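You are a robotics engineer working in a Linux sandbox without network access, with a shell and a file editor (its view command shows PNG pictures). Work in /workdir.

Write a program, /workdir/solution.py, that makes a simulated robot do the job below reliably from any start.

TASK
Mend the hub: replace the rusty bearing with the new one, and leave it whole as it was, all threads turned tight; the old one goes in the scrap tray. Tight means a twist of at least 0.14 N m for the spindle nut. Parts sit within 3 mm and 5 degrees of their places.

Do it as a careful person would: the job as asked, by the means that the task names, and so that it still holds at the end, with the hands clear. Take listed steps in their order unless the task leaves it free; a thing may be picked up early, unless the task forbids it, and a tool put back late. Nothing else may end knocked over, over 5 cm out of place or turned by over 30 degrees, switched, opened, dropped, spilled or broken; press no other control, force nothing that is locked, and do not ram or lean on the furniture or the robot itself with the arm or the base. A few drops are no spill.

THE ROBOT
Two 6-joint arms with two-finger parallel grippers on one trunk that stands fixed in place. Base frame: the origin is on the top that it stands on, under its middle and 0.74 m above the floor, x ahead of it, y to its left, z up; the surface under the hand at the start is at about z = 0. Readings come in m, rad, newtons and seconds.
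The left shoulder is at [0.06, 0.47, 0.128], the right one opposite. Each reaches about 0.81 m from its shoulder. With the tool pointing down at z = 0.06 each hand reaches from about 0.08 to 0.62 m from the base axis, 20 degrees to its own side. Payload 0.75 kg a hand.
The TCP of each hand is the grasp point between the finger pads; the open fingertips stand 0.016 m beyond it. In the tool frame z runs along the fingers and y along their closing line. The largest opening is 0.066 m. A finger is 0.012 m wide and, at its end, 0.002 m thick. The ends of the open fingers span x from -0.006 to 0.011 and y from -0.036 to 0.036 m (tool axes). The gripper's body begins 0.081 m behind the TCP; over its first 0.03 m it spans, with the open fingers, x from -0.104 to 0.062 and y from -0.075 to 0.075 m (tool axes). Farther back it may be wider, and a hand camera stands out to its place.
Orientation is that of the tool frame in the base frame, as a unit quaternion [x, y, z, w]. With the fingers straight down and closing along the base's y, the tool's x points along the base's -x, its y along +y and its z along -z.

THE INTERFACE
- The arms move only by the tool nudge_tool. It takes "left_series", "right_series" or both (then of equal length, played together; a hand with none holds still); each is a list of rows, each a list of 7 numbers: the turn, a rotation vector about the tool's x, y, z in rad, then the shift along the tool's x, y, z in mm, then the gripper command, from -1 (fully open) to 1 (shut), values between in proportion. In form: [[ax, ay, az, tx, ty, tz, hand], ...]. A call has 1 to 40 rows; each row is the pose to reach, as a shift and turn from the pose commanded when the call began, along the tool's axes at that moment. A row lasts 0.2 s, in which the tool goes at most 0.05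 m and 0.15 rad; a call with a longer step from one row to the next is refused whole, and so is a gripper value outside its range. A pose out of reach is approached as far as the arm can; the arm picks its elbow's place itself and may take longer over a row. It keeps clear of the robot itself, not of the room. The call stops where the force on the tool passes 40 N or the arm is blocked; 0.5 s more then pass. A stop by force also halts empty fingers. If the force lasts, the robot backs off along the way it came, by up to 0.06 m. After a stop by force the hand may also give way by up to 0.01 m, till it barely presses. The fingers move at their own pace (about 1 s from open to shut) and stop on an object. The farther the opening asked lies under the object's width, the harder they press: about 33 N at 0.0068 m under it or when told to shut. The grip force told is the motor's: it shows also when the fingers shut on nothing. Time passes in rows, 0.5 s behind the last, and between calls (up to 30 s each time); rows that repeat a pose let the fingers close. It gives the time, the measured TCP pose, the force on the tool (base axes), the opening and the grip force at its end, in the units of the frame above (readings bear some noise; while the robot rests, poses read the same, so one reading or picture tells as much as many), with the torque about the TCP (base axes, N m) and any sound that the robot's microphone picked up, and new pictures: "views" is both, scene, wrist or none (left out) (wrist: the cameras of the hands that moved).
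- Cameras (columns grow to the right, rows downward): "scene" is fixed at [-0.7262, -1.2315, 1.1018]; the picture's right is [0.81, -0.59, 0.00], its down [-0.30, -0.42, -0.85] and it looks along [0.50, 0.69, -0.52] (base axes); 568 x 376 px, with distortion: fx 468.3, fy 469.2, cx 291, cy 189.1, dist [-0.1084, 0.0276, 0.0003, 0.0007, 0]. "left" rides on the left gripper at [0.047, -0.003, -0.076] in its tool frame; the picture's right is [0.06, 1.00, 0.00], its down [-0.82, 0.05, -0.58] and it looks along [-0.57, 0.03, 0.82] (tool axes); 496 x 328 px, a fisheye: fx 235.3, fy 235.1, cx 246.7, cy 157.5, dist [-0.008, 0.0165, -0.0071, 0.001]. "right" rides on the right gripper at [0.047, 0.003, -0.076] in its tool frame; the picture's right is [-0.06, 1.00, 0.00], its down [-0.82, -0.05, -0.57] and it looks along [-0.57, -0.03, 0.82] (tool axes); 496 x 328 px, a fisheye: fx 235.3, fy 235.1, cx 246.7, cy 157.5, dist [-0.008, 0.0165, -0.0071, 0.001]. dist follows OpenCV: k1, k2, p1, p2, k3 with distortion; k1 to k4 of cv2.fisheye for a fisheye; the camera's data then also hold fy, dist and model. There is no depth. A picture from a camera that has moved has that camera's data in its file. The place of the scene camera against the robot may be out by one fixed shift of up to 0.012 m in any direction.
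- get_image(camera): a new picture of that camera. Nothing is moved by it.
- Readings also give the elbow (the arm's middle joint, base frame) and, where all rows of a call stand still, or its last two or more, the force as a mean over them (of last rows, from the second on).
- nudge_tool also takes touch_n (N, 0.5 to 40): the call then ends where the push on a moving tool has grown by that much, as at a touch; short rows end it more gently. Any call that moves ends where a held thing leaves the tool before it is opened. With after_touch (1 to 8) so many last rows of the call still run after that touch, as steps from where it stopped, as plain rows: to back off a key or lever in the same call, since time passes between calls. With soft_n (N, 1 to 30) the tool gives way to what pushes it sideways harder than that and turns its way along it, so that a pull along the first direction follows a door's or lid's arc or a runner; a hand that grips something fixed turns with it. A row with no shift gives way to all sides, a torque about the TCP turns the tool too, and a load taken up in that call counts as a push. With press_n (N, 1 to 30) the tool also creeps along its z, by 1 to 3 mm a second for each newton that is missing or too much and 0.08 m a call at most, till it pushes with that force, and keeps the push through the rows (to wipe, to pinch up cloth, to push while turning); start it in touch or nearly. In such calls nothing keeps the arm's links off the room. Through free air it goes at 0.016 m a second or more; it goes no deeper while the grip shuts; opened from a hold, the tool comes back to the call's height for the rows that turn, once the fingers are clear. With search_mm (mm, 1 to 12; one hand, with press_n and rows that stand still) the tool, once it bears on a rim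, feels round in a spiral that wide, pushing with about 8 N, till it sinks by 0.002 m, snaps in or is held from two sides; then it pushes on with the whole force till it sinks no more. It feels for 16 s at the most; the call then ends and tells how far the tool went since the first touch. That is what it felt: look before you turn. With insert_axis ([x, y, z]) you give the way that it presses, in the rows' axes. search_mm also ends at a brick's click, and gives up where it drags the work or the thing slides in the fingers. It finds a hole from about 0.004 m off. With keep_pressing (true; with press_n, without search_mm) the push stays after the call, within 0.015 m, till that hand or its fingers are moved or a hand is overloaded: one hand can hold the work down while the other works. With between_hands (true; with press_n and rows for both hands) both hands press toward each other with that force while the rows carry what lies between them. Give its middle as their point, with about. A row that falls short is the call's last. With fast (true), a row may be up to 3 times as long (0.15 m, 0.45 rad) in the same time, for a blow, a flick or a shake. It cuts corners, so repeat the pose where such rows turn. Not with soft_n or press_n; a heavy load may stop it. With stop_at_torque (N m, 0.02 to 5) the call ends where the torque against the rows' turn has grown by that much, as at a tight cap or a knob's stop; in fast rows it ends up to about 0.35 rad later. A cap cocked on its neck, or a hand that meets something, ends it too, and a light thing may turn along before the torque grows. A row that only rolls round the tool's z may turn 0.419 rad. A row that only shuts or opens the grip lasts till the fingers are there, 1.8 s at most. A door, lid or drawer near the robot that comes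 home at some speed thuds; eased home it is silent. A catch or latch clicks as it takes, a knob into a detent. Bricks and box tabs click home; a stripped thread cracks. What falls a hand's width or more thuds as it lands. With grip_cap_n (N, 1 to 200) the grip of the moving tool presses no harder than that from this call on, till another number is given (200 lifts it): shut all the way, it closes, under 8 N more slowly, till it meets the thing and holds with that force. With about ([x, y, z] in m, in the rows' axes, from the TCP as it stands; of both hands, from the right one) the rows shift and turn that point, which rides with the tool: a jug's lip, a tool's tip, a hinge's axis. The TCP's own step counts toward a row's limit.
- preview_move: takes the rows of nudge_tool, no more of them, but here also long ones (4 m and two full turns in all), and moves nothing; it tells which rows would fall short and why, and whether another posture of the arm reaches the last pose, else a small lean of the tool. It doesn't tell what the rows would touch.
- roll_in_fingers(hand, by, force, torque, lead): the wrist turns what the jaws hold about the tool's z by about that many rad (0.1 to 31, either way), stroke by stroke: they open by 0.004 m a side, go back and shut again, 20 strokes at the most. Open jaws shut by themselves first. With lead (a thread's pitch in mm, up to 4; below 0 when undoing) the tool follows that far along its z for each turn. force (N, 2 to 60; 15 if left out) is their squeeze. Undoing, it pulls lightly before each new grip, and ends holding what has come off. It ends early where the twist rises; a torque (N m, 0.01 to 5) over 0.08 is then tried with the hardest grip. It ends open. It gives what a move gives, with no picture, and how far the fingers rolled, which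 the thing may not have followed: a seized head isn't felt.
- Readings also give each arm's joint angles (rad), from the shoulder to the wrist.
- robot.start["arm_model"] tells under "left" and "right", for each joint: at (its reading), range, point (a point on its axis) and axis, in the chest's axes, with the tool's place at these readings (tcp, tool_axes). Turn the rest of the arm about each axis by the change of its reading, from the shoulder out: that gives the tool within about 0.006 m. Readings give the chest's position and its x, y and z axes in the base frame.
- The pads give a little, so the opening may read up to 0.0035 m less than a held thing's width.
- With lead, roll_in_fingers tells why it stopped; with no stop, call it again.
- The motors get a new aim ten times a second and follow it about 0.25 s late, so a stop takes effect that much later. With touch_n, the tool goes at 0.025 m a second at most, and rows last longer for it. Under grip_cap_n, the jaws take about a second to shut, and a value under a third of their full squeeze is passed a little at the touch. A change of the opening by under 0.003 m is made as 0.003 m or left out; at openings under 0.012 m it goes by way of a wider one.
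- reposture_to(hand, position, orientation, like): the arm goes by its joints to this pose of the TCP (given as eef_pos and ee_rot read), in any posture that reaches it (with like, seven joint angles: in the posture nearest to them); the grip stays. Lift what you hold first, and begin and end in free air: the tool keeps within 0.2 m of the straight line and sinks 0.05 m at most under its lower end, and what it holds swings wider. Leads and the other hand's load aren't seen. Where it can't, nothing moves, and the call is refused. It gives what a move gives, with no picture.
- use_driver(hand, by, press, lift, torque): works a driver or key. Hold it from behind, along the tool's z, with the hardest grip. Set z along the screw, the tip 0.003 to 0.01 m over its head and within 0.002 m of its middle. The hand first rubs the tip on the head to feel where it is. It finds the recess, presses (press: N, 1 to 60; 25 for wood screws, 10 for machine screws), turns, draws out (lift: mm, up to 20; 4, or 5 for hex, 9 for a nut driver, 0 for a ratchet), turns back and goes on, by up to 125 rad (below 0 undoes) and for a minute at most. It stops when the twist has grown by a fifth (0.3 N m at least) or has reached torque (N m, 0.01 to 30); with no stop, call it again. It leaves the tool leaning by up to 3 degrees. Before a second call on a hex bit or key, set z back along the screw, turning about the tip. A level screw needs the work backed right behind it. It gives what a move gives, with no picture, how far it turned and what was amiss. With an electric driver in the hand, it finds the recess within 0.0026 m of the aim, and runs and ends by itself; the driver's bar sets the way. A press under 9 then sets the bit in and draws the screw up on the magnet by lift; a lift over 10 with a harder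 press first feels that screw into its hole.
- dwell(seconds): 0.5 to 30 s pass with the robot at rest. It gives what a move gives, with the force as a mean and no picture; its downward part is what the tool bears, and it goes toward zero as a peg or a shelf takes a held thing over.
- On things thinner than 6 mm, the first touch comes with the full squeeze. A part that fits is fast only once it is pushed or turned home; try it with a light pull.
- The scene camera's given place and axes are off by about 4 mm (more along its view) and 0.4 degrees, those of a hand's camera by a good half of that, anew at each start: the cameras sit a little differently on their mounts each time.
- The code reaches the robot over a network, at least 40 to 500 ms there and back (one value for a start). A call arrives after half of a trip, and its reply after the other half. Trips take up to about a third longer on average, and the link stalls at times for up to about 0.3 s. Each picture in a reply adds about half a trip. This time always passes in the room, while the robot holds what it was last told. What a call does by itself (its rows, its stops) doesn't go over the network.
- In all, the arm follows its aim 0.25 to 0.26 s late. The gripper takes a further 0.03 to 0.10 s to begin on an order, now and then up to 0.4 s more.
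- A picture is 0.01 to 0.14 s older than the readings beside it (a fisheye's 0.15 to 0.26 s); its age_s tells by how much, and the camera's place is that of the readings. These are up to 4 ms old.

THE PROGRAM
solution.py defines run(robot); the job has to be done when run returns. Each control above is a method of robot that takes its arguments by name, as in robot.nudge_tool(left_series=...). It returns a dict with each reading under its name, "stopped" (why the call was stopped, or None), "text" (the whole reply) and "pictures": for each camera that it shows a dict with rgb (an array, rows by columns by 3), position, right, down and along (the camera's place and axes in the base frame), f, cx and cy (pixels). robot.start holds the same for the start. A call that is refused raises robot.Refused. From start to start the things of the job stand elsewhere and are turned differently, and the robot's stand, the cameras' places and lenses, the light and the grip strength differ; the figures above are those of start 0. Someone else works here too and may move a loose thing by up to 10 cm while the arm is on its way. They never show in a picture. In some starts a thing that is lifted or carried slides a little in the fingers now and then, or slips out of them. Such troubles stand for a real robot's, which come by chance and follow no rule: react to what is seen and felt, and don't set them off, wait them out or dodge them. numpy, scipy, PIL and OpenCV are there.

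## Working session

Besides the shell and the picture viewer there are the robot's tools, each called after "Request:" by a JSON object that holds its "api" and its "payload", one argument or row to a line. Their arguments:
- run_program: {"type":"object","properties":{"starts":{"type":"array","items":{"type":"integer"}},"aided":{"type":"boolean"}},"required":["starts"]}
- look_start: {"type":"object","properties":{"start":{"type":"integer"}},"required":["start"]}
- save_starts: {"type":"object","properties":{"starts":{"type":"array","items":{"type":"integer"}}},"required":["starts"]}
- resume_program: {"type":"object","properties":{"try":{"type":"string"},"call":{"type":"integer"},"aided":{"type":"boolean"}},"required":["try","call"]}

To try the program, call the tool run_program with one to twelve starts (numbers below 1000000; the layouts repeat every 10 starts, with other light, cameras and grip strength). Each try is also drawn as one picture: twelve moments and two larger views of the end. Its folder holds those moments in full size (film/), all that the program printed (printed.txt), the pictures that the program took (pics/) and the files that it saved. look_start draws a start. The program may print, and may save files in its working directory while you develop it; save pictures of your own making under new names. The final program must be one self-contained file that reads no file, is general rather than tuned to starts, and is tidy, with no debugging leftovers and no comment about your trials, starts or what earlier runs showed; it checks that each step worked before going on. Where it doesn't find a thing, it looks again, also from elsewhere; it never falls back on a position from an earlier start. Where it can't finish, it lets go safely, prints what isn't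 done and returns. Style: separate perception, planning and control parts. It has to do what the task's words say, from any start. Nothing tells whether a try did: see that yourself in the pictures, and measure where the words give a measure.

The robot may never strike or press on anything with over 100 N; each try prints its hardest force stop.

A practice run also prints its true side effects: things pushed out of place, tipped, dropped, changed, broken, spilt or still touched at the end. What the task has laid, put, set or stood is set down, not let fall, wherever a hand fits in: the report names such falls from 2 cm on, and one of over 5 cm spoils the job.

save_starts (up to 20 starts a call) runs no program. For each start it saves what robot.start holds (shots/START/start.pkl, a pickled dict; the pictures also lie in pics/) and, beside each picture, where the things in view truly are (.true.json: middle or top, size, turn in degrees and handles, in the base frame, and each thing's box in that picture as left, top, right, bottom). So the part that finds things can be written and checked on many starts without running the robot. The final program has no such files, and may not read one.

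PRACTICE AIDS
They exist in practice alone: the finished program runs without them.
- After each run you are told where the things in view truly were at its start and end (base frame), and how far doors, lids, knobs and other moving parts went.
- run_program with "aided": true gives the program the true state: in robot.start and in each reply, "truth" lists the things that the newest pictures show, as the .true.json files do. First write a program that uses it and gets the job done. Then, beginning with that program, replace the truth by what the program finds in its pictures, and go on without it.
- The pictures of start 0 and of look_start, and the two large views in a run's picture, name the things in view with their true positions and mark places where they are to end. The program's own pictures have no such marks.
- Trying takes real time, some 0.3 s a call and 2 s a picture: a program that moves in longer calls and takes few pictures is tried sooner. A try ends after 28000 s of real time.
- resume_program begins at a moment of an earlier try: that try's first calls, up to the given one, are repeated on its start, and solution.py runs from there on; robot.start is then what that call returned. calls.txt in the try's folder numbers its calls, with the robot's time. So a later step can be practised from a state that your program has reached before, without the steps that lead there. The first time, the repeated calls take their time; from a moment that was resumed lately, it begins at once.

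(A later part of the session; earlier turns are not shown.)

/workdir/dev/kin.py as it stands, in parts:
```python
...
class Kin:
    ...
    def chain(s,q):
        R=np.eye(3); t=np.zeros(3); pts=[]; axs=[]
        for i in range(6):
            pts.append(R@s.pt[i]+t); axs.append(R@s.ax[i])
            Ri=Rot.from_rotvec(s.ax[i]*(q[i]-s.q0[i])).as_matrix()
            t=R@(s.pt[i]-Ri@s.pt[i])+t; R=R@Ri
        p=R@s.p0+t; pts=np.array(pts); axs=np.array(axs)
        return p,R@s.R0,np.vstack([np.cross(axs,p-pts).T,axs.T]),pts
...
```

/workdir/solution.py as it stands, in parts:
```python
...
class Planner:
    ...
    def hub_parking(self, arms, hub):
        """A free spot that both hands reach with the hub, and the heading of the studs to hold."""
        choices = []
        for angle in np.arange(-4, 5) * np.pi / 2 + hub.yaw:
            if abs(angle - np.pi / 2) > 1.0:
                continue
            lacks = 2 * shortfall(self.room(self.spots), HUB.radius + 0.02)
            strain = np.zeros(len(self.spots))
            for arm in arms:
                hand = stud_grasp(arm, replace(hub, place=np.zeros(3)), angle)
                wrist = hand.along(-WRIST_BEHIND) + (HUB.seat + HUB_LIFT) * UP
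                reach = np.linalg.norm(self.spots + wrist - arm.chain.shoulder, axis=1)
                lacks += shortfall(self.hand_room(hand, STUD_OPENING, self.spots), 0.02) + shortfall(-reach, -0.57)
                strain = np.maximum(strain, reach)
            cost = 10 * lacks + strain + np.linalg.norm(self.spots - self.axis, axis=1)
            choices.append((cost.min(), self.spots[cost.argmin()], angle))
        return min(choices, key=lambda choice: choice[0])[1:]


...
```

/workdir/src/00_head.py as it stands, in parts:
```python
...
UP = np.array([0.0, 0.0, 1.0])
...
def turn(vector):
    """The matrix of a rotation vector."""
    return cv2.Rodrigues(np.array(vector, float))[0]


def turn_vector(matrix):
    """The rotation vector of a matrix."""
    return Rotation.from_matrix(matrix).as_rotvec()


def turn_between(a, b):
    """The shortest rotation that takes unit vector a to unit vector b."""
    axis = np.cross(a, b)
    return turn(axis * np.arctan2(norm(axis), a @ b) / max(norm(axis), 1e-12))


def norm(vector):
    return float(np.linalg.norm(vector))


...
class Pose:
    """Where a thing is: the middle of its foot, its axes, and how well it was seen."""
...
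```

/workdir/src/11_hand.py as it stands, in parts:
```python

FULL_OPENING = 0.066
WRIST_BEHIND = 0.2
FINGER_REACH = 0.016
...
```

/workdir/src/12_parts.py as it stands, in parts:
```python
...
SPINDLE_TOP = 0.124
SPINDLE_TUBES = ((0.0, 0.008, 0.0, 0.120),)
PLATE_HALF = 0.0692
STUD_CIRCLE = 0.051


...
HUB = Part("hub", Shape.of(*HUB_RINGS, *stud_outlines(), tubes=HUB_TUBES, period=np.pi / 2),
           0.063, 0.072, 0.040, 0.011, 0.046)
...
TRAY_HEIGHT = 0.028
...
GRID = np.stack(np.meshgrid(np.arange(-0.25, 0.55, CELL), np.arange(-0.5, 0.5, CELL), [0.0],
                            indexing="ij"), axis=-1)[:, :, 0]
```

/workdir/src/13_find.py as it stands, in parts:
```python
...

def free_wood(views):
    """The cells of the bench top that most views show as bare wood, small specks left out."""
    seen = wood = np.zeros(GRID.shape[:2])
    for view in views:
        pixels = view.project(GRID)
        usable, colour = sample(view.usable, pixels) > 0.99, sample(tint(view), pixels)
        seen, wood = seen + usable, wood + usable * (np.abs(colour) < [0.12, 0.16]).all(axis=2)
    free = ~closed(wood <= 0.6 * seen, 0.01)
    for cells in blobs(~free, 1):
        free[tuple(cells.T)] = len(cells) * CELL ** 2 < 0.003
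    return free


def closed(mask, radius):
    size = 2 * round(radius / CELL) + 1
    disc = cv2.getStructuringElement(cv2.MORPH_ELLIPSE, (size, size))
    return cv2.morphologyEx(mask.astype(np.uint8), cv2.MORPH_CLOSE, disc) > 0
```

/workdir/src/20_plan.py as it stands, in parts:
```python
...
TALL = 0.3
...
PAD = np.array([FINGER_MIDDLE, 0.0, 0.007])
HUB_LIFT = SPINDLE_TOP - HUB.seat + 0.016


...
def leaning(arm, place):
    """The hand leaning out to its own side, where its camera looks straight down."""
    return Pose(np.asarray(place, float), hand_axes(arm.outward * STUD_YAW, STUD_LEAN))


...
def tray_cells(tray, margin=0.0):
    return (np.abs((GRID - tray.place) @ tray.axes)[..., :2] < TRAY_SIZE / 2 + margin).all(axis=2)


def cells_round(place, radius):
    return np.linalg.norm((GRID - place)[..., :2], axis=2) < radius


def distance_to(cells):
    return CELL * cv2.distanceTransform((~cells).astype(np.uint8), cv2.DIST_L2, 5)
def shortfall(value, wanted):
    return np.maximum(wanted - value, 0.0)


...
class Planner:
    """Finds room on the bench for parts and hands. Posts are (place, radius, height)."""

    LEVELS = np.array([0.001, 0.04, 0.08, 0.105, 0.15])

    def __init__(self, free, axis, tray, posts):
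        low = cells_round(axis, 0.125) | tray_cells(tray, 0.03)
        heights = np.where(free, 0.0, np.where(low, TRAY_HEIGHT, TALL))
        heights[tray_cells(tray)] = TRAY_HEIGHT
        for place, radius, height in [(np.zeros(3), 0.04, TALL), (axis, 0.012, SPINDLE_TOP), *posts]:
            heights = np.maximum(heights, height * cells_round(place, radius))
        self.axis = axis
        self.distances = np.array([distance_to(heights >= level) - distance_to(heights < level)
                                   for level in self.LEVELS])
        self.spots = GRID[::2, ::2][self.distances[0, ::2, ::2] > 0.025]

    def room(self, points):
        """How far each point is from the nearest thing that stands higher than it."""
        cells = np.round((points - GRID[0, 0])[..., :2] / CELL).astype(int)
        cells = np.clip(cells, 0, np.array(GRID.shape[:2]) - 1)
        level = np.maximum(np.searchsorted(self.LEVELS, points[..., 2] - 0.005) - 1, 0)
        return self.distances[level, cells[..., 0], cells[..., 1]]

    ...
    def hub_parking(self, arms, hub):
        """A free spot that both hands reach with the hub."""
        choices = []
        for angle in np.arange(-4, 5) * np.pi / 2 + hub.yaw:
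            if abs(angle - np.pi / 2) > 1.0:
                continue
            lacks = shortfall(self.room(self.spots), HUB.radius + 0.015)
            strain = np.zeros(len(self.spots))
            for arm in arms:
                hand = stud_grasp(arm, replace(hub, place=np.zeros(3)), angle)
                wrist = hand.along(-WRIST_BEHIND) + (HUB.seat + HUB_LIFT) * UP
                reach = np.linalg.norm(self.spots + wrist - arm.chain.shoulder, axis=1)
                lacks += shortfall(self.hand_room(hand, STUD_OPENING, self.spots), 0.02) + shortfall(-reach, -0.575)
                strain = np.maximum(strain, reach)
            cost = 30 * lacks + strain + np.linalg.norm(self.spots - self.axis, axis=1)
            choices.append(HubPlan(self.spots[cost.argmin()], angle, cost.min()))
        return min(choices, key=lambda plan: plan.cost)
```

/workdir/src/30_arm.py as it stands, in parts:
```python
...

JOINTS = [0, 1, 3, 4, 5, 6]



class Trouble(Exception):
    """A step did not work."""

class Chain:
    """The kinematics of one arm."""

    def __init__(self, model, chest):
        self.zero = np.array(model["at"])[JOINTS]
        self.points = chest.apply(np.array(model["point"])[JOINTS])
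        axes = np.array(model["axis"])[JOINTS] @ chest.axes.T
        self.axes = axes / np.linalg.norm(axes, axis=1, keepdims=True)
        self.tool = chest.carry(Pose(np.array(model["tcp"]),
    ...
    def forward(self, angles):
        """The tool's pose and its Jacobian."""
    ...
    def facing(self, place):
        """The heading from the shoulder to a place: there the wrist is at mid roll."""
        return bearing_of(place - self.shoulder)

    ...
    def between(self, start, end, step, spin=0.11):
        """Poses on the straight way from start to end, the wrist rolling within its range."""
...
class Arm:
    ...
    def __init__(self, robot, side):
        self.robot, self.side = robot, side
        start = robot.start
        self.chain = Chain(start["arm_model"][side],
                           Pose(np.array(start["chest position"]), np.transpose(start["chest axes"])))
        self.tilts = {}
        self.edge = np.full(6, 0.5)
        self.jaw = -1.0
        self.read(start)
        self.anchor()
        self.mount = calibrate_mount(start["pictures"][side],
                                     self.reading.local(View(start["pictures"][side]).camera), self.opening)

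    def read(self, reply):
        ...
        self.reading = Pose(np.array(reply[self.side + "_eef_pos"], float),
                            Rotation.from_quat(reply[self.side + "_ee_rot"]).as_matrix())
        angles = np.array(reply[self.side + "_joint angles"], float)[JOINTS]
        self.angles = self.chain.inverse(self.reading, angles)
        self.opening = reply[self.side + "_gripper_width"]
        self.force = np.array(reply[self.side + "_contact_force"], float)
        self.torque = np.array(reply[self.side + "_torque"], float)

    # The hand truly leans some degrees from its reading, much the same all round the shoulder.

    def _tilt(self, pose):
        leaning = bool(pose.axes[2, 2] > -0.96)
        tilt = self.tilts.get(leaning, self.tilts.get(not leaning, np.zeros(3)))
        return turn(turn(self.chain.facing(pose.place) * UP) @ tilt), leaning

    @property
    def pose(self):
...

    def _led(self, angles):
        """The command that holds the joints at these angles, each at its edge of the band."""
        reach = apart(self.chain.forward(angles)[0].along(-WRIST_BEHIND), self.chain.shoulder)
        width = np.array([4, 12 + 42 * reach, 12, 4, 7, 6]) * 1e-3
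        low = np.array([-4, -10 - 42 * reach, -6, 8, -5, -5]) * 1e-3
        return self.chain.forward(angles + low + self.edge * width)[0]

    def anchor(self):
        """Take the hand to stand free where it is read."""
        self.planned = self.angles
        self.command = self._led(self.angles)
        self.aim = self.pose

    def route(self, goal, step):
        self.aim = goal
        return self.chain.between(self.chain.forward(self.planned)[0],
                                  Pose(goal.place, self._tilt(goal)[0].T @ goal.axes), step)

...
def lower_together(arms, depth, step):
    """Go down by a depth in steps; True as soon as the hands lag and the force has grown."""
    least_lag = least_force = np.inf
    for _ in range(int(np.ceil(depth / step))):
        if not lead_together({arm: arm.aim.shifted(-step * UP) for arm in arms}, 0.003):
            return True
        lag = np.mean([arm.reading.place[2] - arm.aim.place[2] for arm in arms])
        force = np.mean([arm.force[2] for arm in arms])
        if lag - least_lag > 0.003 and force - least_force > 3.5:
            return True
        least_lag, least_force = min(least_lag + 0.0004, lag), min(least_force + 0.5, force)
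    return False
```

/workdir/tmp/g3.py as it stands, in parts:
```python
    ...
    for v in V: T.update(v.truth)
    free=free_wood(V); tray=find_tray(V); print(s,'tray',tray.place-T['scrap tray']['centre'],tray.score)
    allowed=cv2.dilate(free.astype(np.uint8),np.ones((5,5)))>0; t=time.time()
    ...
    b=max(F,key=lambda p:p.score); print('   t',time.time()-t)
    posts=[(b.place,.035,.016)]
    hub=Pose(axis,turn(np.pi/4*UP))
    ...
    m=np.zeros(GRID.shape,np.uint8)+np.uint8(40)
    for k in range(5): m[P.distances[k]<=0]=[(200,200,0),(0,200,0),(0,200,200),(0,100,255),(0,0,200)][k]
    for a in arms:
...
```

View /workdir/tmp/m.png

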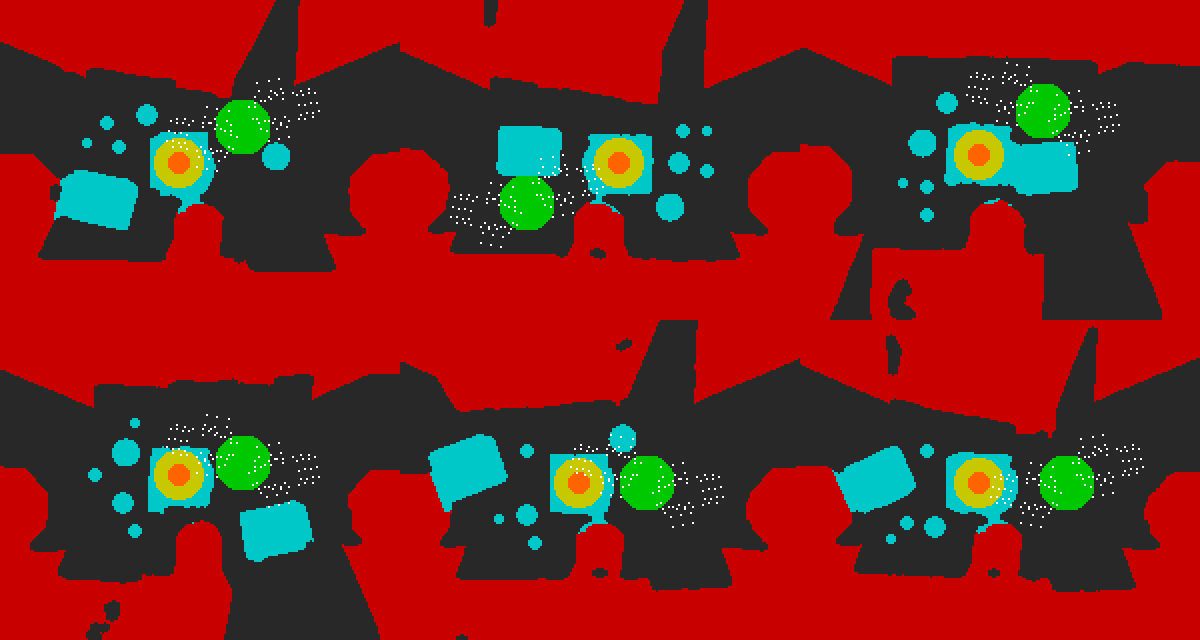

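```bash
cd /workdir; python3 - <<'E'
s=open('/workdir/src/20_plan.py').read()
s=s.replace("LEVELS = np.array([0.001, 0.04,","LEVELS = np.array([0.001, 0.015, 0.04,")
s=s.replace('''        low = cells_round(axis, 0.125) | tray_cells(tray, 0.03)
        heights = np.where(free, 0.0, np.where(low, TRAY_HEIGHT, TALL))
''','''        low = cells_round(axis, ROUND_FIXTURE) | tray_cells(tray, 0.03)
        heights = np.where(free, 0.0, np.where(low, 0.013, TALL))
''')
s=s.replace('''            lacks = shortfall(self.room(self.spots), HUB.radius + 0.015)
''','''            lacks = (shortfall(self.room(self.spots), 0.055)
                     + shortfall(self.room(self.spots + 0.022 * UP), HUB.radius + 0.02))
''')
s=s.replace("(HUB.seat + HUB_LIFT) * UP","HUB_LOW * UP").replace("shortfall(-reach, -0.575)","shortfall(-reach, -0.57)")
s=s.replace("HUB_LIFT = SPINDLE_TOP - HUB.seat + 0.016\n","HUB_HIGH = SPINDLE_TOP + 0.016\nHUB_LOW = 0.07\n")
open('/workdir/src/20_plan.py','w').write(s)
s=open('/workdir/src/13_find.py').read()
s=s.replace('''def free_wood(views):
    """The cells of the bench top that most views show as bare wood, small specks left out."""''','''def free_wood(views, axis):
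    """The cells that most views show as bare wood; round the hub, which hides them, one is enough."""''')
s=s.replace("free = ~closed(wood <= 0.6 * seen, 0.01)","free = ~closed(wood <= 0.6 * seen * ~cells_round(axis, ROUND_FIXTURE), 0.01)")
s+='''

def cells_round(place, radius):
    return np.linalg.norm((GRID - place)[..., :2], axis=2) < radius
'''
open('/workdir/src/13_find.py','w').write(s)
s=open('/workdir/src/20_plan.py').read()
s=s.replace('''def cells_round(place, radius):
    return np.linalg.norm((GRID - place)[..., :2], axis=2) < radius


''','')
open('/workdir/src/20_plan.py','w').write(s)
s=open('/workdir/src/12_parts.py').read()
s=s.replace("PLATE_HALF = 0.0692\n","PLATE_HALF = 0.0692\nROUND_FIXTURE = 0.125\n")
open('/workdir/src/12_parts.py','w').write(s)
s=open('/workdir/tmp/g3.py').read()
s=s.replace("free_wood(V)","free_wood(V,axis)").replace("(b.place,.035,.016)","(b.place,.03,.03)").replace("range(5): m[P.distances[k]<=0]=[","range(6): m[P.distances[k]<=0]=[(200,0,0),")
open('/workdir/tmp/g3.py','w').write(s)
E
python3 tmp/g3.py | grep hub | sed 's/np.float64//g; s/HubPlan//g'

python3 - <<'E'
s=open('/workdir/src/30_arm.py').read()
s=s.replace('''        self.robot, self.side = robot, side
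''','''        self.robot, self.side = robot, side
        self.outward = 1 if side == "left" else -1
''')
s=s.replace("        self.tilts = {}\n","        self.errors = {}\n")
a=s.index("    # The hand truly leans"); b=s.index("    def _led(")
s=s[:a]+'''    def _error(self, pose):
        """What puts a reading right, as learnt with the hand upright or leaning like this."""
        tilt, shift = self.errors.get(leans(pose), self.errors.get(not leans(pose), np.zeros((2, 3))))
        return turn(turn(self.chain.facing(pose.place) * UP) @ tilt), shift

    @property
    def pose(self):
        """Where the hand truly is, as far as that is known."""
        tilt, shift = self._error(self.reading)
        return Pose(self.reading.place + shift, tilt @ self.reading.axes)

    def levelled(self, upright):
        """Where an upright thing stands that the camera saw leaning."""
        fix = turn_between(upright.axes[:, 2], UP)
        return Pose(self.pose.place + fix @ (upright.place - self.pose.place), fix @ upright.axes, upright.score)

    def calibrate(self, upright, place):
        """Learn the hand's errors from how its camera saw an upright thing at a known place."""
        tilt, shift = self._error(self.reading)
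        tilt = turn_vector(turn_between(upright.axes[:, 2], UP) @ tilt)
        shift = shift + place - self.levelled(upright).place
        self.errors[leans(self.reading)] = turn(-self.chain.facing(self.reading.place) * UP) @ tilt, shift
        self.anchor()

'''+s[b:]
s=s.replace('''        return self.chain.between(self.chain.forward(self.planned)[0],
                                  Pose(goal.place, self._tilt(goal)[0].T @ goal.axes), step)''','''        tilt, shift = self._error(goal)
        return self.chain.between(self.chain.forward(self.planned)[0], Pose(goal.place - shift, tilt.T @ goal.axes), step)''')
s=s.replace("lag = np.mean([arm.reading.place[2]","lag = np.mean([arm.pose.place[2]")
s=s.replace('''class Chain:''','''def leans(hand):
    return bool(hand.axes[2, 2] > -0.96)


class Chain:''')
s=s.replace('''FULL_OPENING = 0.066\n''','').replace("JOINTS = [0, 1, 3, 4, 5, 6]\n\n\n\n","JOINTS = [0, 1, 3, 4, 5, 6]\n\n\n")
open('/workdir/src/30_arm.py','w').write(s)
E
```

```text
   hub (spot=array([0.2 , 0.17, 0.  ]), angle=(2.356194490192345), cost=(0.7014039179260909)) (spot=array([ 0.15, -0.1 ,  0.  ]), angle=(0.7853981633974483), cost=(0.6392653137474271))
   hub (spot=array([ 0.15, -0.17,  0.  ]), angle=(2.356194490192345), cost=(1.0789669410689922)) (spot=array([ 0.1 , -0.19,  0.  ]), angle=(2.356194490192345), cost=(0.8483949419916171))
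   hub (spot=array([ 0.26, -0.08,  0.  ]), angle=(0.7853981633974483), cost=(0.6807552154772035)) (spot=array([ 0.26, -0.08,  0.  ]), angle=(0.7853981633974483), cost=(0.6807552154772035))
   hub (spot=array([ 0.22, -0.08,  0.  ]), angle=(0.7853981633974483), cost=(0.6401125540909591)) (spot=array([ 0.22, -0.08,  0.  ]), angle=(0.7853981633974483), cost=(0.6401125540909591))
   hub (spot=array([ 0.14, -0.12,  0.  ]), angle=(0.7853981633974483), cost=(0.6741085226842245)) (spot=array([ 0.2 , -0.08,  0.  ]), angle=(0.7853981633974483), cost=(0.6318743556471044))
   hub (spot=array([0.05, 0.16, 0.  ]), angle=(2.356194490192345), cost=(1.3292090925883262)) (spot=array([ 0.14, -0.17,  0.  ]), angle=(2.356194490192345), cost=(0.7568603227374029))
```

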